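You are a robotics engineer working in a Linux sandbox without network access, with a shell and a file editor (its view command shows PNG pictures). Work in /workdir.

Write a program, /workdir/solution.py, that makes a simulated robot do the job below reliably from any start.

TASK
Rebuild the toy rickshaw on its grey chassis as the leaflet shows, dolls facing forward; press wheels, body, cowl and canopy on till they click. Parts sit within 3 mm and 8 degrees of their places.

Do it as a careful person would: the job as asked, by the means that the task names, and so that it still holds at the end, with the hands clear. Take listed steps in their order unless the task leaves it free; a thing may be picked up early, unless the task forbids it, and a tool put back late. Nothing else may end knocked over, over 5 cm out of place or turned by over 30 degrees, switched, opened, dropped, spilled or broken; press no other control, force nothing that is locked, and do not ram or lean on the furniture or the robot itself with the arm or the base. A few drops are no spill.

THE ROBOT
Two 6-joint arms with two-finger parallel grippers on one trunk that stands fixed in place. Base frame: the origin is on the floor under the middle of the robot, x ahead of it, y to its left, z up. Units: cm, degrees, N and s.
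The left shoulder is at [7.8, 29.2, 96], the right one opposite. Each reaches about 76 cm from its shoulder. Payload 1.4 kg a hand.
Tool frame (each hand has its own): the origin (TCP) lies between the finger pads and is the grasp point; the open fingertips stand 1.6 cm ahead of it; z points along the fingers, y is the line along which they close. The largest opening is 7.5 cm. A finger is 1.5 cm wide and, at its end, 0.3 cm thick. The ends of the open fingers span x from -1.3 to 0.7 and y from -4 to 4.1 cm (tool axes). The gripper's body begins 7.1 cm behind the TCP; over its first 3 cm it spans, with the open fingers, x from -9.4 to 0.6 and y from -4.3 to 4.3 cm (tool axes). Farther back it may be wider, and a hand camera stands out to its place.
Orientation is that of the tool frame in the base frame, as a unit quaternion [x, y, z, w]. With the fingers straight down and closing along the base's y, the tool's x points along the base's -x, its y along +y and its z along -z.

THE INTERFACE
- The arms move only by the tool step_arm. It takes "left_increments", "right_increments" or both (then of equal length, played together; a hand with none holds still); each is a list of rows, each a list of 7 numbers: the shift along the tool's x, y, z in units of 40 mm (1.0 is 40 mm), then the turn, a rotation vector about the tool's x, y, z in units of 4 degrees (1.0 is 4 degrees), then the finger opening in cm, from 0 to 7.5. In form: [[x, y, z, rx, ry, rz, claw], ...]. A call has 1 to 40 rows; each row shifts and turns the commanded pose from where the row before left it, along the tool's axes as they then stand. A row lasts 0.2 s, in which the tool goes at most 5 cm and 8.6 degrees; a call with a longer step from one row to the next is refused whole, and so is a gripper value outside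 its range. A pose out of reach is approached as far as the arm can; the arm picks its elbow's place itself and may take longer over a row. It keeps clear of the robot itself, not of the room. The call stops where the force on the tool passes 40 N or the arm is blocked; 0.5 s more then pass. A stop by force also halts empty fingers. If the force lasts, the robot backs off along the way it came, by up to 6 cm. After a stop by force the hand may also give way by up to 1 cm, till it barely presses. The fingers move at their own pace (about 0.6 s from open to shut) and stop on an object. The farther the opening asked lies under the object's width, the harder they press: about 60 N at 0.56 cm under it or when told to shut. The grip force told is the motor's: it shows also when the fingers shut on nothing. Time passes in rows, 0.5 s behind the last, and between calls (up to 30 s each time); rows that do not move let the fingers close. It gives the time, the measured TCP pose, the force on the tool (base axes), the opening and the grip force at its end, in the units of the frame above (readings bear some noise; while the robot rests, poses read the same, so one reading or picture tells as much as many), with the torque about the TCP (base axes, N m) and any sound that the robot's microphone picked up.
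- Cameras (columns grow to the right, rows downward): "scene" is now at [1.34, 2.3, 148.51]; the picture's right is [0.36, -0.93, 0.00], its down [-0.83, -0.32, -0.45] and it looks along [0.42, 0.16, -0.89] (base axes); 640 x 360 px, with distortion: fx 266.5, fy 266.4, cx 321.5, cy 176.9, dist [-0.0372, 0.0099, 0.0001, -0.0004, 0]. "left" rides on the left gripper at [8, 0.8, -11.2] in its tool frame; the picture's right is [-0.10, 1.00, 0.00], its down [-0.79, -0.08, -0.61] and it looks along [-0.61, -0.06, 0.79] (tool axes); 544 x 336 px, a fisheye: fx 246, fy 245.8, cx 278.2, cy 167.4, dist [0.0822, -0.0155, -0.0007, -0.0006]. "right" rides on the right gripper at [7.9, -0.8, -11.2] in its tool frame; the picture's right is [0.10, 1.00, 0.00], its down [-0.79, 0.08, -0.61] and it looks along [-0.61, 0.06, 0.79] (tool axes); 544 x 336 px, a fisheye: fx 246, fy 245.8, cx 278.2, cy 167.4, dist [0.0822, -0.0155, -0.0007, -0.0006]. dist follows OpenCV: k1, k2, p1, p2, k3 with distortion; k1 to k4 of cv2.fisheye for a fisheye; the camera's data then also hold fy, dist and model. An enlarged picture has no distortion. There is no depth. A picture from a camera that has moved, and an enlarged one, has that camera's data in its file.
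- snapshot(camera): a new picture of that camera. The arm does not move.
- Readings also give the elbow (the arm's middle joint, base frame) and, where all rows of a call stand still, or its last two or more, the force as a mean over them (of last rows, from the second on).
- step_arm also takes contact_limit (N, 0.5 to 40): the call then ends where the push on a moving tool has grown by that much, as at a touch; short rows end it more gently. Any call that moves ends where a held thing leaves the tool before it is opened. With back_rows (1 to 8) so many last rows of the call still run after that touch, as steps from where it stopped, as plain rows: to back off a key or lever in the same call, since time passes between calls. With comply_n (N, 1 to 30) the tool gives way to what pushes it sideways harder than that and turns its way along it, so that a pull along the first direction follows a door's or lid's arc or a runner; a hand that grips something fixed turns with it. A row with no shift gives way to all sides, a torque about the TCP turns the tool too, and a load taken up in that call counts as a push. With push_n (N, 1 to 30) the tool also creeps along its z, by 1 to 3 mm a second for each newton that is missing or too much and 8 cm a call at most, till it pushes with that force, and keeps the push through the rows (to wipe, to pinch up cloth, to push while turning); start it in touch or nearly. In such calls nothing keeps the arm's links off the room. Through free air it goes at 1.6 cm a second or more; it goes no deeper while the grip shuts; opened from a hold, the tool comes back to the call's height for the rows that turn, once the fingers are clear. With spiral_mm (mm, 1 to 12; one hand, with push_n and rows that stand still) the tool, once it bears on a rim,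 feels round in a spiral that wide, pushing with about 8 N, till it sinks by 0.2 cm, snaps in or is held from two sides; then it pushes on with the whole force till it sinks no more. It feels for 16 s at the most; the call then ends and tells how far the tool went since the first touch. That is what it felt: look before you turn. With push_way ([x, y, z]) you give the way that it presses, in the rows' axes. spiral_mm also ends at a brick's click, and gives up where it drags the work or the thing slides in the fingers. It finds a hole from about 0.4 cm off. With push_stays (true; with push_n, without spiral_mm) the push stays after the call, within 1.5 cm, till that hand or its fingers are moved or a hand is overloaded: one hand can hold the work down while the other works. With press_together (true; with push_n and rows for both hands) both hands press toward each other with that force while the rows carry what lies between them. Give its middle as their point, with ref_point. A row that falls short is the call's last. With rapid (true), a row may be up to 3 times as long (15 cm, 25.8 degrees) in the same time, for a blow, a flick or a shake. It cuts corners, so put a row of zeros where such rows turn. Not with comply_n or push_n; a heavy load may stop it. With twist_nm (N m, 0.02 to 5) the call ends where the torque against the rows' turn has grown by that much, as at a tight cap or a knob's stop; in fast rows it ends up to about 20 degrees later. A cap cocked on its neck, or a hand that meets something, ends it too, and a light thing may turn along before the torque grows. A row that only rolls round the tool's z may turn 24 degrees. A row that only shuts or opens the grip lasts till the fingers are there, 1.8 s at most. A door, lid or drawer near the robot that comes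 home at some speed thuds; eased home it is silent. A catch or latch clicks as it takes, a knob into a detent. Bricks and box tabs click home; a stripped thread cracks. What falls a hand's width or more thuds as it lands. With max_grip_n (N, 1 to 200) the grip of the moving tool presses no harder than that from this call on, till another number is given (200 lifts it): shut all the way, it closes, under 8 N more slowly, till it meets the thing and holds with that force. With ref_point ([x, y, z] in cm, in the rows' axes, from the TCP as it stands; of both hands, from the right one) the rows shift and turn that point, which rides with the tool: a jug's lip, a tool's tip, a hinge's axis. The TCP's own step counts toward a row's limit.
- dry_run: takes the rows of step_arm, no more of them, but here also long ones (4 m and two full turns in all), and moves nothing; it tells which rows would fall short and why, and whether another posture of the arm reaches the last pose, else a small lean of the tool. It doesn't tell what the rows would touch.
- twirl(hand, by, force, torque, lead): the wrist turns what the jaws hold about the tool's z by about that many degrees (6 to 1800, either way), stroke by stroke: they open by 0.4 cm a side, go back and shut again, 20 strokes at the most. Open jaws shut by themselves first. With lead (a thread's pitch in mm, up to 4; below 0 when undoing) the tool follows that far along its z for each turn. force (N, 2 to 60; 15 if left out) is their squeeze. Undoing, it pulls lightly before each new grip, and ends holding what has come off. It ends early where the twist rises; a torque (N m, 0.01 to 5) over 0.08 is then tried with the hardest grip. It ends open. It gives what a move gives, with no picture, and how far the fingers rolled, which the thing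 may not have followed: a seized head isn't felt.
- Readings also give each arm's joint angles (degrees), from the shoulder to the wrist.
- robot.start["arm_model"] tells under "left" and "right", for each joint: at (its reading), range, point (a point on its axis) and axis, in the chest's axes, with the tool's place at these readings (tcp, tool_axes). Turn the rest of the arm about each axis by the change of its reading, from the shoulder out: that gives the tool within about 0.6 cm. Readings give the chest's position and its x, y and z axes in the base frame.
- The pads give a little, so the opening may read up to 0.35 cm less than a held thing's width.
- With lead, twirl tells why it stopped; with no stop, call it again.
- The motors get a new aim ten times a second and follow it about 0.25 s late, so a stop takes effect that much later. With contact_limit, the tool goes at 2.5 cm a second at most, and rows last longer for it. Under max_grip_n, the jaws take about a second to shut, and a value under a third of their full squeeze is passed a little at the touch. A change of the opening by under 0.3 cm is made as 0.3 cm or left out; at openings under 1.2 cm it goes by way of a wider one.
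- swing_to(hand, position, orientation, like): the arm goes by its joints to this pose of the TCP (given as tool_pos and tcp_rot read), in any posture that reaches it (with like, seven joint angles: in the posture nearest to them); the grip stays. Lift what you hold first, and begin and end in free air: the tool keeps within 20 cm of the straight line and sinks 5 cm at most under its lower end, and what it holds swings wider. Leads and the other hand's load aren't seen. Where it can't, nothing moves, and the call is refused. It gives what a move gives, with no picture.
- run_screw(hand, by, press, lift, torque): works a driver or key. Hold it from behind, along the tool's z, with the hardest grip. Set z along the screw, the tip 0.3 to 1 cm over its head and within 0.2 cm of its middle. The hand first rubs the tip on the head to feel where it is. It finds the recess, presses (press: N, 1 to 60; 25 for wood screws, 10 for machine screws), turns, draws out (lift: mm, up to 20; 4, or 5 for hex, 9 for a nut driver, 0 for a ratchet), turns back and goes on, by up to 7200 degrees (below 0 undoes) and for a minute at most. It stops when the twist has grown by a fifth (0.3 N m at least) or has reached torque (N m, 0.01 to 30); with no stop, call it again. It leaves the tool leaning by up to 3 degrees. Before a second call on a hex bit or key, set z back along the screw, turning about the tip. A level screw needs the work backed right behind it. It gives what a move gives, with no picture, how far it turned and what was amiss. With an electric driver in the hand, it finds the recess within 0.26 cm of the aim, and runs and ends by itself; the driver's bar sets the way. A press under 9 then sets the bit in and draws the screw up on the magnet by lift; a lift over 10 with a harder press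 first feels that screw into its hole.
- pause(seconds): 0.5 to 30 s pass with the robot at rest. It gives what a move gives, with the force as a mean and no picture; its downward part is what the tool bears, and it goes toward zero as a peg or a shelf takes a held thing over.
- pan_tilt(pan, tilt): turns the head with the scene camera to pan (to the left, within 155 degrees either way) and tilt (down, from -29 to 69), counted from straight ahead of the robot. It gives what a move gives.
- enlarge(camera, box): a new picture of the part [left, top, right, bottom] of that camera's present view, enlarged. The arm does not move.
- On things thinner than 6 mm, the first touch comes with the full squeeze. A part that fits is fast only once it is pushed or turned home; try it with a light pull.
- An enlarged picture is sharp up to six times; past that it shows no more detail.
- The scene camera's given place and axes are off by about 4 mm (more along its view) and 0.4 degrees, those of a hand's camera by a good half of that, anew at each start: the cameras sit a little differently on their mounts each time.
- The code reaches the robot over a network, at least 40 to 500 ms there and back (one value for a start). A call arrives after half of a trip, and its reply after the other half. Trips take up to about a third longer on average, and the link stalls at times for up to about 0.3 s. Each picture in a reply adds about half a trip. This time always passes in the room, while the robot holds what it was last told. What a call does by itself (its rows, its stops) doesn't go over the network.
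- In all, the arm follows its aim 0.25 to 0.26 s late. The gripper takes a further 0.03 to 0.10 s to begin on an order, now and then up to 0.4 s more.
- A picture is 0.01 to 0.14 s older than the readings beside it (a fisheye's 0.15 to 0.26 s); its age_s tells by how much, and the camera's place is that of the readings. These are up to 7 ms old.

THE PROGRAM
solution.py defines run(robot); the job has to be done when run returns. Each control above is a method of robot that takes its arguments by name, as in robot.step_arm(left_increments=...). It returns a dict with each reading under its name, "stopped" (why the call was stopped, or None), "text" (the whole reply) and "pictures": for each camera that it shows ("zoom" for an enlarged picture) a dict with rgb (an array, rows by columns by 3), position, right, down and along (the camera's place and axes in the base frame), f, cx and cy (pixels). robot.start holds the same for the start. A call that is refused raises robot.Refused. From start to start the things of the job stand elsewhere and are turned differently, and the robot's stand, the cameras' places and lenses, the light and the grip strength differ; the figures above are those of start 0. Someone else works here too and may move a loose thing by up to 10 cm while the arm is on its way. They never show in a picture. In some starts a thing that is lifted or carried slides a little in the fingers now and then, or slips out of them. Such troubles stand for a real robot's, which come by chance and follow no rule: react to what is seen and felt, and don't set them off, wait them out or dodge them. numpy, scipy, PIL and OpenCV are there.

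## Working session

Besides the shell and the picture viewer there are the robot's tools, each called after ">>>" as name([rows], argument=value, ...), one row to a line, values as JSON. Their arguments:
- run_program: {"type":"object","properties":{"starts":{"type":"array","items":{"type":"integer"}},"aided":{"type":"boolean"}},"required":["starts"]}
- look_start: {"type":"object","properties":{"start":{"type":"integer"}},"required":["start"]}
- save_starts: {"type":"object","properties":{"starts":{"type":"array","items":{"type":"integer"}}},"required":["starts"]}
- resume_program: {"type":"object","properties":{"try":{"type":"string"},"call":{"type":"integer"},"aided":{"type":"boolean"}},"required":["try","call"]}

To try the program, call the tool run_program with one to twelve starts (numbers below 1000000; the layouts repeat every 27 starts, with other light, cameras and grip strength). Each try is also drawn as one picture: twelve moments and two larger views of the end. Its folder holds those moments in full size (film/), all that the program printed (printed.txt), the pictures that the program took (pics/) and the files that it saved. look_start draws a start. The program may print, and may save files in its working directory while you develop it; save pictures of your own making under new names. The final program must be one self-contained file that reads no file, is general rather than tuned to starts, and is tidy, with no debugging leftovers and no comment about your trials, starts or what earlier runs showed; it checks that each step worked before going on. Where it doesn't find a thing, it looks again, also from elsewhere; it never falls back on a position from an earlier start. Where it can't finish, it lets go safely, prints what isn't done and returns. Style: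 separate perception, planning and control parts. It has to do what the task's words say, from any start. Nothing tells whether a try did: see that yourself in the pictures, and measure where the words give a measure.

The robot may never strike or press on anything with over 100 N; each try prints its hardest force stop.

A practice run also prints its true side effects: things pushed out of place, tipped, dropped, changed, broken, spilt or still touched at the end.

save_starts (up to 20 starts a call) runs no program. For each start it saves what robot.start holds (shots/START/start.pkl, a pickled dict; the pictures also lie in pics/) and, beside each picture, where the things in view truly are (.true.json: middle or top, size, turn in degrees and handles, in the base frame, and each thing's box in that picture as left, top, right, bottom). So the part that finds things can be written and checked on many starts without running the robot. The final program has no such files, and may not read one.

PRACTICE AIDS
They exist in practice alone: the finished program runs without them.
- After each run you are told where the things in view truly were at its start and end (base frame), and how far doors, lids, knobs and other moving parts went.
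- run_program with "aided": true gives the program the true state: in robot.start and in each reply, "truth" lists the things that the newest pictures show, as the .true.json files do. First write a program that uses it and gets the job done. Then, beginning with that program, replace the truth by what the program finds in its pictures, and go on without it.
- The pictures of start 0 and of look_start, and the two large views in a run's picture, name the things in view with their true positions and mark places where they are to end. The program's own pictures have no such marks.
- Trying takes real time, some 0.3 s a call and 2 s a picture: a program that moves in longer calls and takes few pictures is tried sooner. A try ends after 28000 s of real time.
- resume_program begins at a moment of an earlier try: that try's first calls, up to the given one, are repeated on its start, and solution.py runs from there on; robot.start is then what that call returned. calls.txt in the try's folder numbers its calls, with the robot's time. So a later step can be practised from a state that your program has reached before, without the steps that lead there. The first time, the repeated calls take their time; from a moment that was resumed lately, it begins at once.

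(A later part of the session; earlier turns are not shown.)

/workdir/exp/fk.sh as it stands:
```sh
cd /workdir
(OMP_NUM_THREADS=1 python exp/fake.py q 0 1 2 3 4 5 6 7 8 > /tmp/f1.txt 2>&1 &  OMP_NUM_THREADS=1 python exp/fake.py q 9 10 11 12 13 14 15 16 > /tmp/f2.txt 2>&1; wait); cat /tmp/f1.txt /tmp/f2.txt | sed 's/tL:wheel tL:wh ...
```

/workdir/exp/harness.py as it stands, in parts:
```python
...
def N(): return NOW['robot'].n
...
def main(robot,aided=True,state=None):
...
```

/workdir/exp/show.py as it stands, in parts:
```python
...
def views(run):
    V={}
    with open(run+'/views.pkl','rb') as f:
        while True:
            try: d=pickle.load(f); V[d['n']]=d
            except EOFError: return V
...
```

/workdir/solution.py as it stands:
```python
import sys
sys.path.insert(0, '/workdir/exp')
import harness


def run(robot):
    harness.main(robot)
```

>>> run_program(starts=[7,11,13], aided=true)

```text
start 7: the program ran to its end; ended at 32 s after 19 calls; force stops 0; side effects: none; picture: runs/013_start7/film.png
truly, at the start (base frame, cm): rickshaw chassis middle [39.2, 6.1, 75.0], turned 8.0 degrees; rear bench middle [55.3, 34.5, 76.4], turned -94.0 degrees; passenger doll middle [54.8, 26.5, 76.4], turned -94.0 degrees; driver seat middle [44.4, -10.3, 76.0], turned -93.0 degrees; driver doll middle [39.1, -23.0, 76.4], turned -106.0 degrees; handlebar middle [43.7, -35.7, 75.7], turned -55.0 degrees; toy suitcase middle [41.9, -28.2, 75.2], turned 96.0 degrees; rickshaw wheel middle [46.0, 46.6, 74.9], turned -94.0 degrees; rickshaw wheel middle [45.6, 39.7, 74.9], turned -94.0 degrees; rickshaw wheel middle [45.1, 32.7, 74.9], turned -94.0 degrees; rickshaw wheel middle [44.7, 25.7, 74.9], turned -94.0 degrees; rear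 body middle [55.9, 44.1, 76.0], turned -94.0 degrees; front cowl middle [54.5, -12.2, 75.7], turned -93.0 degrees; rickshaw canopy middle [52.9, -23.8, 77.6], turned 58.0 degrees; white parts tray middle [48.9, -21.7, 74.8], turned -93.0 degrees; cream parts tray middle [51.2, 35.8, 74.7], turned -94.0 degrees
truly, at the end (base frame, cm): rickshaw chassis middle [39.2, 6.1, 75.0], turned 8.0 degrees; rear bench middle [55.3, 34.5, 76.4], turned -94.0 degrees; passenger doll middle [54.8, 26.5, 76.4], turned -94.0 degrees; driver seat middle [44.4, -10.3, 76.0], turned -93.0 degrees; driver doll middle [39.1, -23.0, 76.4], turned -106.0 degrees; toy suitcase middle [41.9, -28.2, 75.2], turned 96.0 degrees; rickshaw wheel middle [46.0, 46.6, 74.9], turned -94.0 degrees; rickshaw wheel middle [45.6, 39.7, 74.9], turned -94.0 degrees; rickshaw wheel middle [45.1, 32.7, 74.9], turned -94.0 degrees; rickshaw wheel middle [44.7, 25.7, 74.9], turned -94.0 degrees; rear body middle [55.9, 44.1, 76.0], turned -94.0 degrees; front cowl middle [54.5, -12.2, 75.7], turned -93.0 degrees; rickshaw canopy middle [52.9, -23.8, 77.6], turned 58.0 degrees; white parts tray middle [48.9, -21.7, 74.8], turned -93.0 degrees; cream parts tray middle [51.2, 35.8, 74.7], turned -94.0 degrees

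start 11: the program ran to its end; ended at 1589 s after 1354 calls; force stops 12, the hardest at 48 N; side effects: auto canopy is still touched; picture: runs/013_start11/film.png
truly, at the start (base frame, cm): rickshaw chassis middle [48.7, 5.6, 75.0], turned -26.0 degrees; rear bench middle [50.5, 34.2, 76.4], turned -81.0 degrees; passenger doll middle [51.7, 26.3, 76.4], turned -81.0 degrees; driver seat middle [37.2, -8.7, 76.0], turned -93.0 degrees; driver doll middle [33.5, -24.5, 76.4], turned -76.0 degrees; handlebar middle [57.1, -30.1, 75.3], turned 20.0 degrees; toy suitcase middle [37.1, -31.6, 75.2], turned -151.0 degrees; rickshaw wheel middle [38.8, 44.1, 74.9], turned -81.0 degrees; rickshaw wheel middle [39.9, 37.2, 74.9], turned -81.0 degrees; rickshaw wheel middle [41.0, 30.2, 74.9], turned -81.0 degrees; rickshaw wheel middle [42.1, 23.3, 74.9], turned -81.0 degrees; rear body middle [49.0, 43.8, 76.0], turned -81.0 degrees; front cowl middle [47.4, -10.5, 75.7], turned -93.0 degrees; rickshaw canopy middle [46.5, -26.1, 77.6], turned -93.0 degrees; white parts tray middle [41.8, -20.1, 74.8], turned -93.0 degrees; cream parts tray middle [46.2, 34.6, 74.7], turned -81.0 degrees
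truly, at the end (base frame, cm): rickshaw chassis middle [30.5, 8.4, 76.0], turned -149.0 degrees; rear bench middle [35.2, 11.4, 79.5], turned -148.0 degrees; passenger doll middle [35.5, 11.5, 80.8], turned -152.0 degrees; driver seat middle [29.6, 7.8, 77.8], turned -150.0 degrees; driver doll middle [37.3, 3.5, 74.9], turned 86.0 degrees; handlebar middle [23.6, 10.6, 74.5], turned 77.0 degrees; toy suitcase middle [37.1, -31.6, 75.2], turned -151.0 degrees; rickshaw wheel middle [25.0, 3.9, 75.7], turned -150.0 degrees; rickshaw wheel middle [32.9, 13.5, 75.7], turned 31.0 degrees; rickshaw wheel middle [36.1, 8.3, 75.7], turned 31.0 degrees; rear body middle [34.1, 10.6, 77.8], turned -148.0 degrees; front cowl middle [25.8, 5.5, 77.6], turned -149.0 degrees; rickshaw canopy middle [37.4, 12.8, 84.0], turned -139.0 degrees; cream parts tray middle [46.2, 36.2, 74.7], turned -83.0 degrees; white parts tray middle [41.8, -20.1, 74.8], turned -93.0 degrees; teal painting t-shirt middle [81.3, 17.0, 77.7], its own corners (two of the hem, then the upper outer ends) [[73.3, 17.1, 74.2], [80.7, 18.2, 74.1], [86.2, 7.7, 74.1], [75.9, 25.3, 74.1]], the middle of its top edge [89.7, 15.7, 74.5], 19% lying open

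start 13: the program ran to its end; ended at 979 s after 986 calls; force stops 35, the hardest at 57 N; side effects: auto bench is still touched; picture: runs/013_start13/film.png
truly, at the start (base frame, cm): rickshaw chassis middle [42.0, 6.2, 75.0], turned -96.0 degrees; rear bench middle [53.5, 32.8, 76.4], turned -87.0 degrees; passenger doll middle [53.9, 24.8, 76.4], turned -87.0 degrees; driver seat middle [41.9, -10.2, 76.0], turned -89.0 degrees; driver doll middle [59.8, -21.1, 76.0], turned 38.0 degrees; handlebar middle [44.9, -16.3, 75.7], turned 158.0 degrees; toy suitcase middle [42.1, -31.4, 75.2], turned -89.0 degrees; rickshaw wheel middle [43.0, 43.8, 74.9], turned -87.0 degrees; rickshaw wheel middle [43.3, 36.8, 74.9], turned -87.0 degrees; rickshaw wheel middle [43.6, 29.8, 74.9], turned -87.0 degrees; rickshaw wheel middle [43.9, 22.8, 74.9], turned -87.0 degrees; rear body middle [53.1, 42.4, 76.0], turned -87.0 degrees; front cowl middle [52.2, -11.4, 75.7], turned -89.0 degrees; rickshaw canopy middle [53.2, -30.0, 77.5], turned 4.0 degrees; white parts tray middle [47.2, -21.3, 74.8], turned -89.0 degrees; cream parts tray middle [49.3, 33.6, 74.7], turned -87.0 degrees
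truly, at the end (base frame, cm): rickshaw chassis middle [36.7, 5.6, 76.0], turned -45.0 degrees; rear bench middle [33.1, 8.9, 81.4], turned -45.0 degrees; passenger doll middle [53.8, 24.2, 76.4], turned -88.0 degrees; driver seat middle [37.4, 4.8, 77.8], turned -45.0 degrees; driver doll middle [59.8, -21.1, 76.0], turned 38.0 degrees; handlebar middle [44.9, -16.3, 75.7], turned 158.0 degrees; toy suitcase middle [42.1, -31.4, 75.2], turned -89.0 degrees; rickshaw wheel middle [41.0, -0.1, 75.7], turned 135.0 degrees; rickshaw wheel middle [42.3, 1.3, 75.7], turned 135.0 degrees; rickshaw wheel middle [31.1, 6.8, 75.7], turned 135.0 degrees; rickshaw wheel middle [35.4, 11.1, 75.7], turned -45.0 degrees; rear body middle [33.7, 8.5, 77.8], turned -45.0 degrees; front cowl middle [40.6, 1.7, 77.5], turned -44.0 degrees; rickshaw canopy middle [53.2, -30.0, 77.5], turned 4.0 degrees; white parts tray middle [47.2, -21.3, 74.8], turned -89.0 degrees; cream parts tray middle [49.2, 33.0, 74.7], turned -88.0 degrees
```

```bash
cd /workdir
cat runs/013_start7/log.txt | cut -c1-170 | head -30; for s in 11 13; do echo == $s; egrep "CHECK|PRINT|SEATED|SOUND|END" runs/013_start$s/log.txt | cut -c1-200; done
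```

```text
CHECKPOINT look_around call 0 clock 0.0 cpu 1
CHECKPOINT mount_wheel_1 call 2 clock 0.0 cpu 2
  take 2 chassis right w 5.0 at [6.   0.   0.13] z [ 0.  0. -1.] x [-1.  0.  0.] 
    see 4 r chassis MISSED ag 0.15 0.17 0.18 0.20 ext 38 sur 2.2 [-0. -0.  0.  0. -0.  0.]
PRINT 4 Trying to mount wheel 1: the chassis is not where it was
    view 5 left True [ 36.79  18.63 101.33]
  CHEAT find {'name': 'rickshaw chassis', 'centre': [39.2, 6.1, 75.0], 'size': [15.7, 5.0, 2.0], 'yaw': 8.0, 'tilt': 0, 'foot_top_z': [74.0, 76.0]}
  take 6 chassis right w 5.0 at [6.   0.   0.13] z [ 0.  0. -1.] x [-1.  0.  0.] 
    see 9 r chassis MISSED ag 0.21 0.25 0.24 0.22 ext 38 sur 1.4 [ 0. -0. -0.  0.  0. -0.]
PRINT 9 Trying to mount wheel 1: the chassis is not where it was
    view 10 left True [33.75 24.8  96.99]
  CHEAT find {'name': 'rickshaw chassis', 'centre': [39.2, 6.1, 75.0], 'size': [15.7, 5.0, 2.0], 'yaw': 8.0, 'tilt': 0, 'foot_top_z': [74.0, 76.0]}
  take 11 chassis right w 5.0 at [6.   0.   0.13] z [ 0.  0. -1.] x [-1.  0.  0.] 
    see 14 r chassis MISSED ag 0.24 0.23 0.24 0.23 ext 38 sur 1.5 [-0.  0. -0.  0. -0. -0.]
PRINT 14 Trying to mount wheel 1: the chassis is not where it was
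    view 15 left True [34.06 24.57 97.24]
  CHEAT find {'name': 'rickshaw chassis', 'centre': [39.2, 6.1, 75.0], 'size': [15.7, 5.0, 2.0], 'yaw': 8.0, 'tilt': 0, 'foot_top_z': [74.0, 76.0]}
  take 16 chassis right w 5.0 at [6.   0.   0.13] z [ 0.  0. -1.] x [-1.  0.  0.] 
    see 19 r chassis MISSED ag 0.23 0.22 0.24 0.26 ext 38 sur 1.6 [-0. -0. -0.  0. -0. -0.]
PRINT 19 Trying to mount wheel 1: the chassis is not where it was
PRINT 19 Not done: mount wheel 1, mount wheel 2, mount wheel 3, mount wheel 4, stand the chassis on its wheels, mount the body, mount the cowl, mount the seat, mount the 
END 19 31.6 5
== 11
CHECKPOINT look_around call 0 clock 0.0 cpu 1
CHECKPOINT mount_wheel_1 call 2 clock 0.0 cpu 2
   SOUND 47 snap
  SEATED 53 wheel seen [-0.27  0.36 -0.03  1.28  1.   -0.07] truth ([34.7, 9.1, 81.7], 154.0, 43) ([39.0, 10.4, 78.3], 46.0, 52) rel 
CHECKPOINT mount_wheel_2 call 53 clock 66.9 cpu 6
   SOUND 85 snap
  SEATED 91 wheel seen [ 0.08  0.05  0.08  0.83 -0.17 -0.01] truth ([31.6, 10.3, 85.8], -119.0, 28) ([28.1, 12.7, 82.0], 123.0, 67) rel 
CHECKPOINT mount_wheel_3 call 91 clock 116.2 cpu 9
   SOUND 163 snap
  SEATED 169 wheel seen [ 0.27  0.06  0.09  0.92 -1.26 -0.03] truth ([31.6, 9.8, 82.8], -118.0, 30) ([25.3, 13.0, 82.0], -32.0, 60) rel 
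CHECKPOINT mount_wheel_4 call 169 clock 215.6 cpu 15
   SOUND 234 snap
  SEATED 240 wheel seen [-0.23 -0.07  0.05  1.21  2.22  0.02] truth ([38.4, 10.5, 77.0], -11.0, 39) ([40.2, 4.4, 80.2], 112.0, 72) rel 
CHECKPOINT stand_the_chassis_on_its_wheels call 240 clock 296.4 cpu 19
CHECKPOINT mount_the_body call 250 clock 315.2 cpu 22
   SOUND 329 snap
  SEATED 335 body seen [-0.03 -0.28 -0.02 -0.72  0.04  0.44] truth ([38.5, 6.3, 77.8], -178.0, 0) ([34.3, 6.1, 76.0], -178.0, 0) rel [ 3.5  -0.05  1.2 ]
CHECKPOINT mount_the_cowl call 335 clock 413.2 cpu 32
   SOUND 370 snap
  SEATED 376 cowl seen [-0.1  -0.02  0.04  0.34 -1.27 -0.42] truth ([28.5, 6.1, 77.6], -179.0, 0) ([34.0, 6.2, 76.0], -178.0, 0) rel [11.72 -0.07  1.27]
CHECKPOINT mount_the_seat call 376 clock 464.1 cpu 36
  SEATED 410 seat seen [ 0.04 -0.01 -0.03  0.7   0.26  0.75] truth ([32.8, 6.2, 77.8], -177.0, 0) ([33.9, 6.2, 76.0], -179.0, 0) rel [ 8.87 -0.01  1.2 ]
CHECKPOINT mount_the_bench call 410 clock 508.6 cpu 39
PRINT 424 Trying to mount the bench: the chassis is not where it was
PRINT 544 Trying to mount the bench: the bench does not go home
PRINT 667 Trying to mount the bench: the bench does not go home
  SEATED 758 bench seen [  0.39  -0.13   0.67  -2.32 -11.54   0.58] truth ([38.1, 7.2, 79.7], -172.0, 11) ([33.7, 6.7, 76.0], -174.0, 0) rel [ 3.49 -0.03  2.7 ]
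CHECKPOINT mount_the_handlebar call 758 clock 877.2 cpu 71
PRINT 761 Trying to mount the handlebar: the handlebar is not where it was
  SEATED 950 handlebar seen [ 0. -0.  0.  0.  0.  0.] truth ([30.6, 8.7, 78.6], -47.0, 91) ([36.7, 12.5, 76.0], -139.0, 0) rel [14.74 -1.68  3.6 ]
CHECKPOINT mount_the_driver call 950 clock 1101.3 cpu 85
PRINT 963 Trying to mount the driver: the chassis is not where it was
  SEATED 991 driver seen [ 0.01  0.01 -0.01 -0.29 -0.26  0.01] truth ([35.8, 11.7, 80.2], -138.0, 0) ([36.7, 12.5, 76.0], -139.0, 0) rel [8.82 0.01 3.18]
CHECKPOINT mount_the_passenger call 991 clock 1164.4 cpu 93
PRINT 1004 Trying to mount the passenger: the chassis is not where it was
  SEATED 1031 passenger seen [ 0.01 -0.04  0.19  0.06  0.21  0.01] truth ([40.9, 16.1, 80.7], -139.0, 16) ([36.7, 12.5, 76.0], -139.0, 0) rel [2.09 0.04 3.68]
CHECKPOINT mount_the_canopy call 1031 clock 1224.5 cpu 100
PRINT 1033 Trying to mount the canopy: the canopy is not where it was
PRINT 1352 Trying to mount the canopy: the canopy does not go home
PRINT 1353 Trying to mount the canopy: the right hand has no free way
PRINT 1354 Trying to mount the canopy: the right hand has no free way
PRINT 1354 Not done: mount the canopy, mount the suitcase
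END 1354 1588.5 125
== 13
CHECKPOINT look_around call 0 clock 0.0 cpu 1
CHECKPOINT mount_wheel_1 call 2 clock 0.0 cpu 2
   SOUND 47 snap
  SEATED 53 wheel seen [-0.1   0.1   0.07  2.29 -0.66 -0.  ] truth ([35.2, 0.6, 82.4], -36.0, 32) ([33.7, -4.8, 82.0], -92.0, 72) rel 
CHECKPOINT mount_wheel_2 call 53 clock 56.0 cpu 6
   SOUND 90 snap
  SEATED 96 wheel seen [ 0.04  0.13  0.08  1.65  0.32 -0.  ] truth ([35.6, 8.3, 83.4], -70.0, 19) ([30.9, 5.8, 81.6], -163.0, 76) rel 
CHECKPOINT mount_wheel_3 call 96 clock 103.3 cpu 9
   SOUND 150 snap
  SEATED 156 wheel seen [ 0.07  0.02  0.14  0.77 -0.73 -0.03] truth ([35.3, 8.3, 81.5], -123.0, 31) ([29.0, 11.4, 80.4], -32.0, 60) rel 
CHECKPOINT mount_wheel_4 call 156 clock 174.3 cpu 14
   SOUND 253 snap
  SEATED 259 wheel seen [-0.02 -0.03  0.17  2.15  0.1   0.01] truth ([42.2, 8.1, 77.7], -12.0, 43) ([44.2, 2.3, 81.3], 115.0, 70) rel 
CHECKPOINT stand_the_chassis_on_its_wheels call 259 clock 272.5 cpu 19
CHECKPOINT mount_the_body call 270 clock 293.2 cpu 22
PRINT 364 Trying to mount the body: the body does not go home
   SOUND 398 snap
  SEATED 404 body seen [-0.03  0.15 -0.    0.15  0.08  0.34] truth ([33.0, 9.4, 77.8], -43.0, 0) ([36.0, 6.5, 76.0], -43.0, 0) rel [3.53 0.07 1.2 ]
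CHECKPOINT mount_the_cowl call 404 clock 426.9 cpu 41
PRINT 410 Trying to mount the cowl: the cowl was not gripped as planned
PRINT 411 Trying to mount the cowl: the right hand was stopped on its way
   SOUND 447 snap
  SEATED 453 cowl seen [-0.12 -0.    0.09 -0.4  -0.99  0.6 ] truth ([40.2, 2.8, 77.5], -42.0, 0) ([36.2, 6.6, 76.0], -43.0, 0) rel [11.74 -0.08  1.17]
CHECKPOINT mount_the_seat call 453 clock 487.7 cpu 45
  SEATED 489 seat seen [ 0.06 -0.01 -0.01 -0.36  0.14 -0.78] truth ([36.7, 6.1, 77.8], -43.0, 0) ([35.9, 6.8, 76.0], -43.0, 0) rel [8.84 0.03 1.2 ]
CHECKPOINT mount_the_bench call 489 clock 527.4 cpu 49
PRINT 622 Trying to mount the bench: the bench does not go home
PRINT 741 Trying to mount the bench: the bench does not go home
PRINT 863 Trying to mount the bench: the bench does not go home
PRINT 986 Trying to mount the bench: the bench does not go home
PRINT 986 Not done: mount the bench, mount the handlebar, mount the driver, mount the passenger, mount the canopy, mount the suitcase
END 986 979.3 98
```

View /workdir/runs/013_start11/film.png

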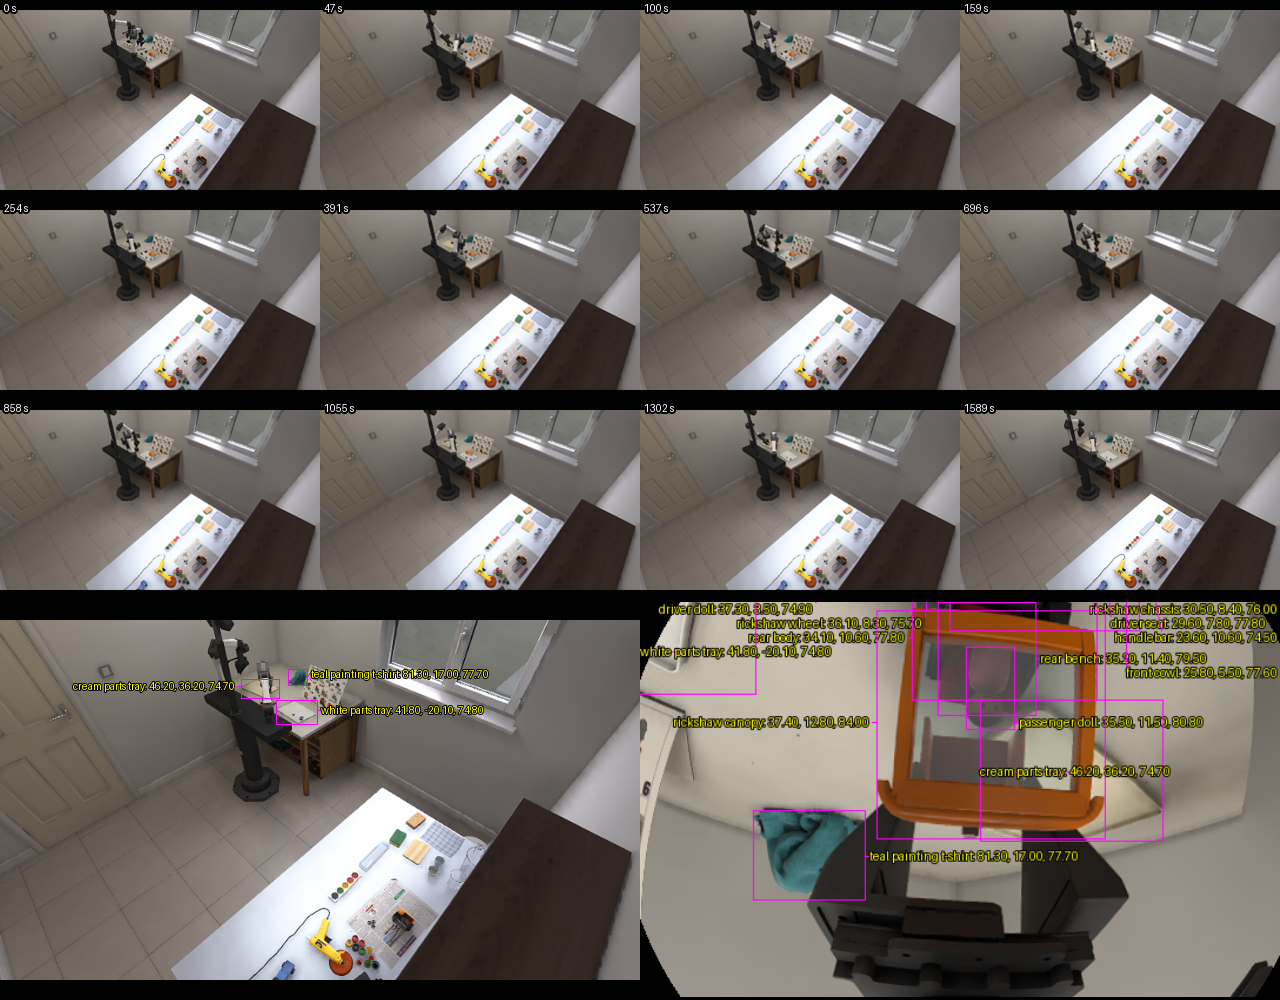

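```bash
cd /workdir; python exp/show.py 013_7 1 2 4 013_11 4 6 44; sed -n 3,62p runs/013_start11/log.txt | cut -c1-130
```

```text
  take 2 chassis right w 5.0 at [6.38 0.   0.46] z [ 0.45  0.   -0.89] x [-0.89  0.   -0.45] 
    see 5 r chassis  ag 0.69 0.72 0.70 0.65 ext 38 sur 1.1 [ 0.47 -0.6  -0.2  -2.07  0.21  2.26]
    see 7 r chassis  ag 0.74 0.78 0.81 0.81 ext 37 sur 1.3 [ 0.05  0.05  0.01 -0.15  0.16  0.01]
    grip 10 right 0 -> 4.92 51.7 [1.  0.3 1.1]
    see 12 r chassis  ag 0.80 ext 34 sur 1.2 [ 0.05  0.01  0.06 -0.49  0.68 -0.05]
  take 12 wheel left w 3.4 at [0.   0.27 0.25] z [ 0.  0. -1.] x [ 0. -1.  0.] 
    see 14 l wheel  ag 0.88 ext 16 sur 0.6 [ 0.3  -0.07  0.28  0.46 -0.43 -0.44]
    see 16 l wheel  ag 0.89 ext 17 sur 1.2 [ 0.09 -0.03 -0.01  0.43 -0.01 -0.62]
    grip 20 left 0 -> 3.3 51.9 [0.1 0.1 0. ]
    see 22 l wheel  ag 0.91 ext 15 sur 0.9 [ 0.01  0.04 -0.03  1.76 -0.28  0.29]
    see 24 r chassis  ag 0.82 ext 34 sur 0.8 [ 0.05  0.01 -0.01 -0.07  0.    0.06]
    see 26 l wheel  ag 0.91 ext 15 sur 0.5 [ 0.    0.01 -0.03  0.52 -0.22 -0.1 ]
    see 26 l chassis  ag 0.72 0.73 0.77 0.73 ext 10 sur 2.5 [-0.99 -0.09  0.43  0.27 -1.52 -2.3 ]
    see 27 r wheel  ag 0.99 ext 7 sur 2.3 [-0.13 -0.12  0.24 -0.42 -2.26 -0.08]
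    see 27 r chassis  ag 0.86 ext 24 sur 0.5 [ 0.    0.   -0.   -0.12 -0.01 -0.01]
    see 29 l wheel  ag 0.93 ext 15 sur 0.5 [ 0.    0.01 -0.02  0.19 -0.08  0.  ]
    see 29 l chassis  ag 0.89 ext 8 sur 1.0 [-0.06 -0.02 -0.04  0.13  0.34  0.01]
    see 30 r wheel  ag 0.97 ext 5 sur 0.8 [ 0.   -0.01  0.04 -0.17 -0.14 -0.08]
    see 30 r chassis  ag 0.86 ext 24 sur 0.4 [ 0.    0.   -0.   -0.06 -0.   -0.01]
    push 33 wheel off [-0.03 -0.01  0.97 -0.05  0.    0.03]
       34 [ 0.03 -0.03  0.85 -0.05 -0.04 -0.02] F [ 0.88 -0.36  0.68]
       35 [-0.07  0.03  0.63 -0.12 -0.19 -0.16] F [ 1.47 -0.1   1.8 ]
       36 [ 0.05  0.07  0.42  0.09  0.07 -0.22] F [ 1.54 -0.45  1.33]
       37 [ 0.05  0.09  0.28  0.08  0.08 -0.22] F [ 1.23 -0.29  1.04]
       38 [-0.05  0.03  0.12 -0.06 -0.09 -0.13] F [1.69 0.8  1.7 ]
       39 [-0.12 -0.01  0.04  0.28 -0.33 -0.18] F [0.7  0.69 2.74]
       40 [-0.11  0.06 -0.02  0.17 -0.81 -0.09] F [1.23 0.11 4.24]
       41 [-0.08  0.02 -0.14 -0.   -0.7   0.68] F [2.21 0.66 4.21]
       42 [-0.11 -0.02 -0.17 -0.07 -0.99  0.28] F [1.7  0.75 5.83]
       43 [-0.12 -0.03 -0.26 -0.49 -1.21  0.23] F [2.38 0.41 9.34]
       44 [-0.12 -0.06 -0.45 -0.69 -1.1   0.44] F [ 2.01  1.58 11.6 ]
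       45 [-0.1  -0.12 -0.56 -1.02 -1.3   0.7 ] F [ 0.98  2.32 14.05]
       46 [-0.16 -0.18 -0.65 -1.15 -1.21  0.79] F [ 2.23  2.65 16.79]
   SOUND 47 snap
       47 [-0.12 -0.19 -0.81 -1.3  -1.21  0.81] F [ 1.94  3.56 18.8 ]
    pushed 47 True
    grip 50 left 4.36 -> 4.39 0.0 [ 0.2 -0.6  0.3]
    see 52 l chassis  ag 0.77 0.78 0.77 0.85 ext 13 sur 1.2 [ 0.83 -0.4  -0.02  1.49 -0.08  0.53]
    see 52 l wheel  ag 0.34 0.92 0.98 0.98 ext 16 sur 3.4 [-0.06  0.74  0.45  1.84  0.1   0.04]
    see 53 r chassis  ag 0.68 0.80 0.85 0.84 ext 32 sur 2.6 [-0.71 -0.   -0.02 -3.71 -0.26 -3.03]
    see 53 r wheel  ag 0.04 0.56 0.96 0.96 ext 4 sur 0.7 [-0.2  -0.38 -0.21 -1.5   0.3  -0.01]
  SEATED 53 wheel seen [-0.27  0.36 -0.03  1.28  1.   -0.07] truth ([34.7, 9.1, 81.7], 154.0, 43) ([39.0, 10.4, 78.3], 46.0, 52) r
CHECKPOINT mount_wheel_2 call 53 clock 66.9 cpu 6
  take 53 wheel left w 3.4 at [0.   0.27 0.25] z [ 0.  0. -1.] x [ 0. -1.  0.] 
    see 55 l wheel  ag 0.88 ext 16 sur 1.9 [-0.41 -0.11 -0.01  0.08  0.22 -0.02]
    see 57 l wheel  ag 0.91 ext 17 sur 1.8 [-0.16  0.02 -0.    0.25 -0.01  0.14]
    grip 59 left 0 -> 3.27 51.7 [ 0.6 -0.3  3.2]
    see 61 l wheel  ag 0.98 ext 14 sur 1.0 [ 0.01  0.01 -0.04  1.66 -0.28  0.13]
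    see 63 r chassis  ag 0.73 0.75 0.76 0.76 ext 38 sur 0.6 [-0.03  0.    0.01 -0.11 -0.07  0.01]
    see 65 l wheel  ag 0.95 ext 14 sur 0.4 [ 0.    0.02 -0.03  0.37 -0.11  0.01]
    see 65 l chassis  ag 0.64 0.71 0.72 0.73 ext 13 sur 3.0 [-0.32 -0.45  0.34  1.05 -1.65  3.13]
    see 66 r wheel  ag 0.62 0.81 0.79 0.79 ext 6 sur 2.1 [ 0.09  0.12 -0.75 -1.94 -1.38 -0.18]
    see 66 r chassis  ag 0.62 0.87 0.58 0.88 ext 27 sur 3.2 [ 0.16 -0.29 -0.22 -1.67  1.58 -2.4 ]
    see 68 l wheel  ag 0.96 ext 14 sur 1.1 [-0.04  0.03  0.05  0.64 -0.28  0.07]
    see 68 l chassis  ag 0.81 ext 9 sur 1.8 [-0.1   0.11  0.12  0.65 -0.21  0.93]
    see 69 r wheel  ag 0.98 ext 6 sur 0.9 [ 0.02 -0.02 -0.01 -0.08 -0.09 -0.05]
    see 69 r chassis  ag 0.85 ext 27 sur 0.6 [ 0.01 -0.01 -0.01 -0.06  0.01 -0.06]
    push 72 wheel off [ 0.   -0.01  0.98  0.04 -0.01  0.07]
       73 [ 0.04 -0.05  0.86 -0.03  0.06  0.02] F [0.91 0.58 0.4 ]
       74 [ 0.07 -0.04  0.67  0.08 -0.02 -0.12] F [ 1.26  0.29 -0.67]Traceback (most recent call last):
  File "/workdir/exp/show.py", line 41, in <module>
    raw=a.endswith('r'); n=int(a.rstrip('r')); p=picture(run,n)
                                                 ~~~~~~~^^^^^^^
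  File "/workdir/exp/show.py", line 13, in picture
    f=sorted(glob.glob(f'{run}/pics/{n:03d}_{cam}.png'))[0]; d=json.load(open(f[:-4]+'.json')); d['rgb']=cv2.imread(f)[...,::-1].copy(); return Picture(d)
      ~~~~~~~~~~~~~~~~~~~~~~~~~~~~~~~~~~~~~~~~~~~~~~~~~~^^^
IndexError: list index out of range
```

View /tmp/a.png

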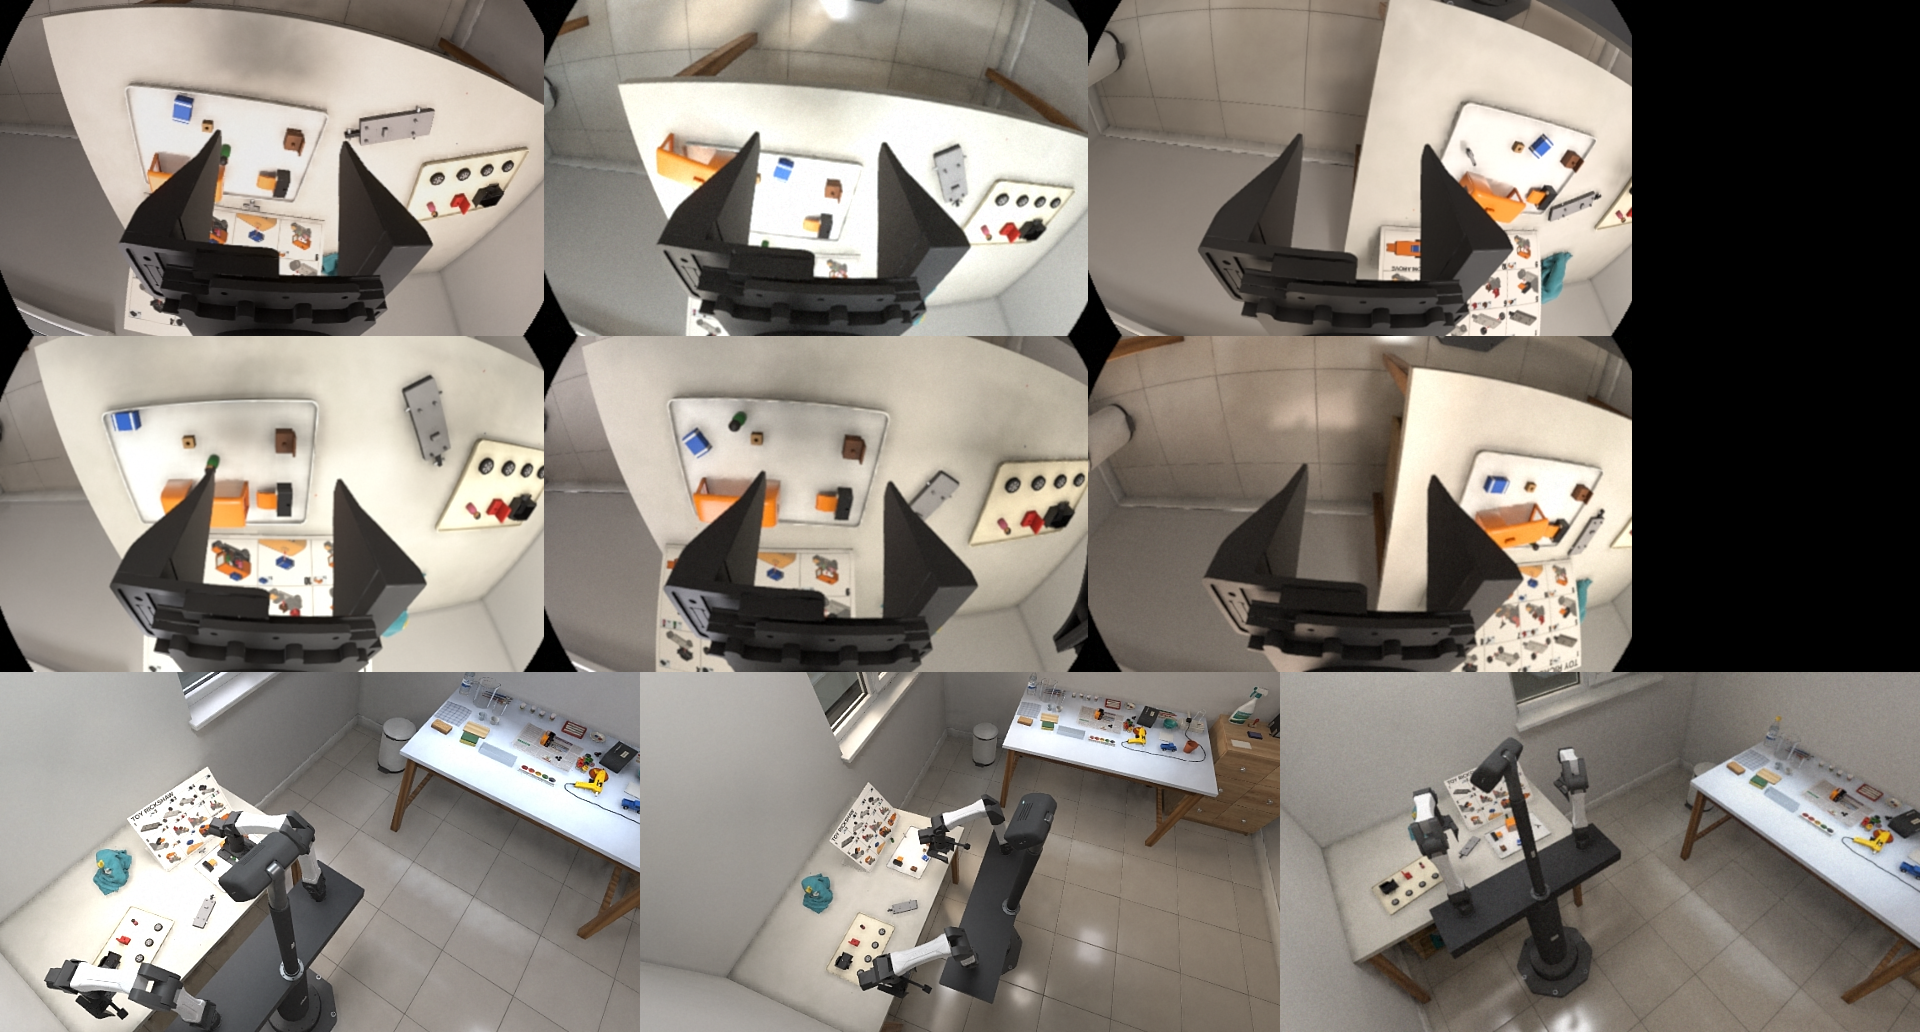

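```bash
cd /workdir; python exp/show.py 013_7 2 4 013_11 5 26 52 53 && echo ok
```

```text
Traceback (most recent call last):
  File "/workdir/exp/show.py", line 41, in <module>
    raw=a.endswith('r'); n=int(a.rstrip('r')); p=picture(run,n)
                                                 ~~~~~~~^^^^^^^
  File "/workdir/exp/show.py", line 13, in picture
    f=sorted(glob.glob(f'{run}/pics/{n:03d}_{cam}.png'))[0]; d=json.load(open(f[:-4]+'.json')); d['rgb']=cv2.imread(f)[...,::-1].copy(); return Picture(d)
      ~~~~~~~~~~~~~~~~~~~~~~~~~~~~~~~~~~~~~~~~~~~~~~~~~~^^^
IndexError: list index out of range
```

View /tmp/a.png

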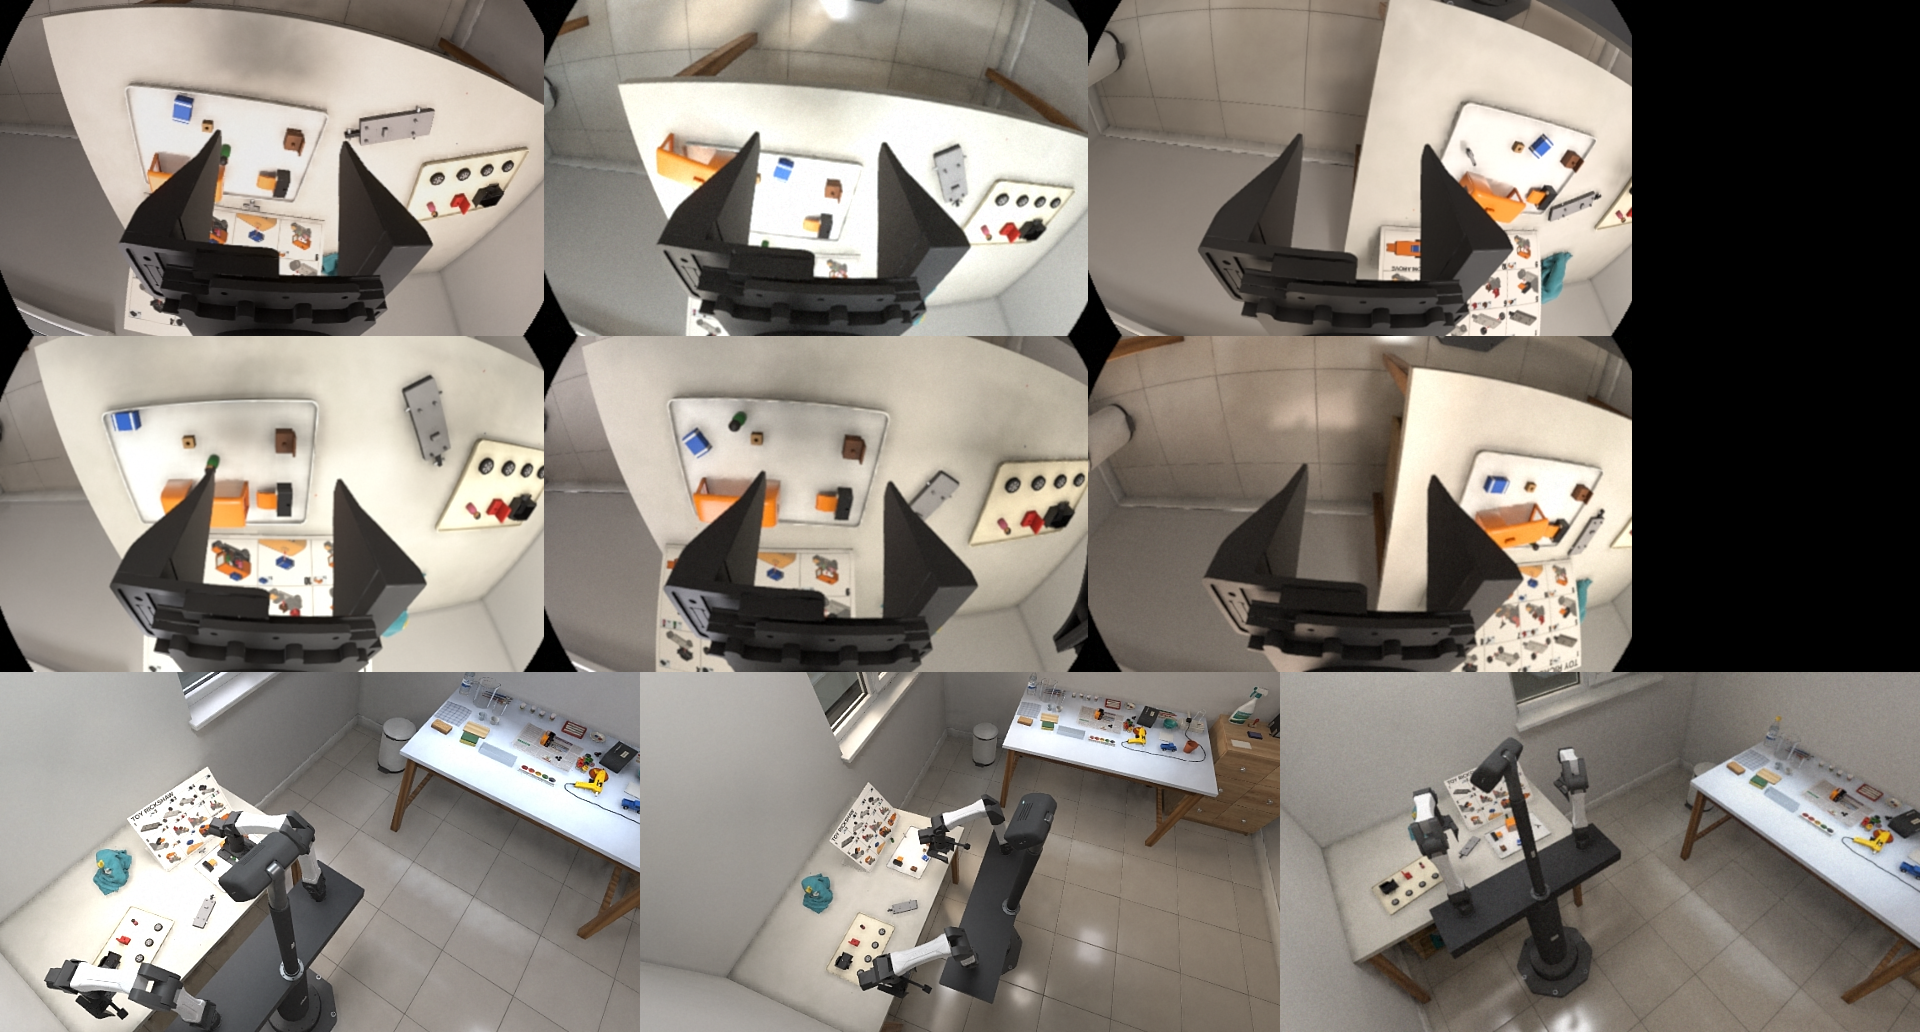

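```bash
cd /workdir; rm /tmp/a.png; ls runs/013_start7/pics | grep png | tr '\n' ' '; echo; ls runs/013_start11/pics | grep png | tr '\n' ' ' | cut -c1-600; ls runs/013_start11/pics | wc -l; ls runs/013_start11 | head -30 | tr '\n' ' '
```

```text
000_left.png 000_right.png 000_scene.png 001_zoom.png 002_zoom.png 005_zoom.png 007_left.png 011_zoom.png 013_left.png 017_zoom.png 020_left.png 023_zoom.png 
000_left.png 000_right.png 000_scene.png 001_zoom.png 002_zoom.png 006_zoom.png 009_zoom.png 015_zoom.png 017_zoom.png 020_zoom.png 027_zoom.png 030_zoom.png 033_zoom.png 034_zoom.png 036_zoom.png 037_zoom.png 063_zoom.png 064_zoom.png 067_zoom.png 069_zoom.png 074_zoom.png 077_zoom.png 079_zoom.png 080_zoom.png 083_zoom.png 084_zoom.png 1008_zoom.png 1009_zoom.png 1011_zoom.png 1013_zoom.png 1019_zoom.png 1023_zoom.png 1025_left.png 1029_zoom.png 1031_zoom.png 1032_zoom.png 1034_zoom.png 1035_zoom.png 1050_zoom.png 1051_zoom.png 1055_zoom.png 1057_zoom.png 1062_zoom.png 1065_zoom.png 1067_rig
578
calls.txt film film.png log.txt pics printed.txt solution.py state_0.pkl state_1031.pkl state_169.pkl state_2.pkl state_240.pkl state_250.pkl state_335.pkl state_376.pkl state_410.pkl state_53.pkl state_758.pkl state_91.pkl state_950.pkl state_991.pkl views.pkl 
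```

```bash
cd /workdir; head -9 runs/013_start7/calls.txt | tr '\n' ';'; python - <<'E'
p='/workdir/exp/show.py'; s=open(p).read()
s=s.replace('''    f=sorted(glob.glob(f'{run}/pics/{n:03d}_{cam}.png'))[0]; d=''','''    calls=[int(l.split()[0]) for l in open(run+'/calls.txt') if 'enlarge' in l or 'snapshot' in l]
    fs=sorted((f for f in glob.glob(f'{run}/pics/*.png') if '/000_' not in f),key=lambda f:int(f.split('/')[-1].split('_')[0]))
    f=fs[calls.index(n)-len(calls)] if n else f'{run}/pics/000_{cam}.png'; d=''')
open(p,'w').write(s)
E
python exp/show.py 013_7 2 4 013_11 5 26 52 53 && echo ok
```

```text
1 0.2 s enlarge;2 0.6 s enlarge;3 5.7 s step_arm;4 6.0 s enlarge;5 10.1 s step_arm;6 10.3 s snapshot;7 14.1 s step_arm;8 15.5 s step_arm;9 15.7 s enlarge;ok
```

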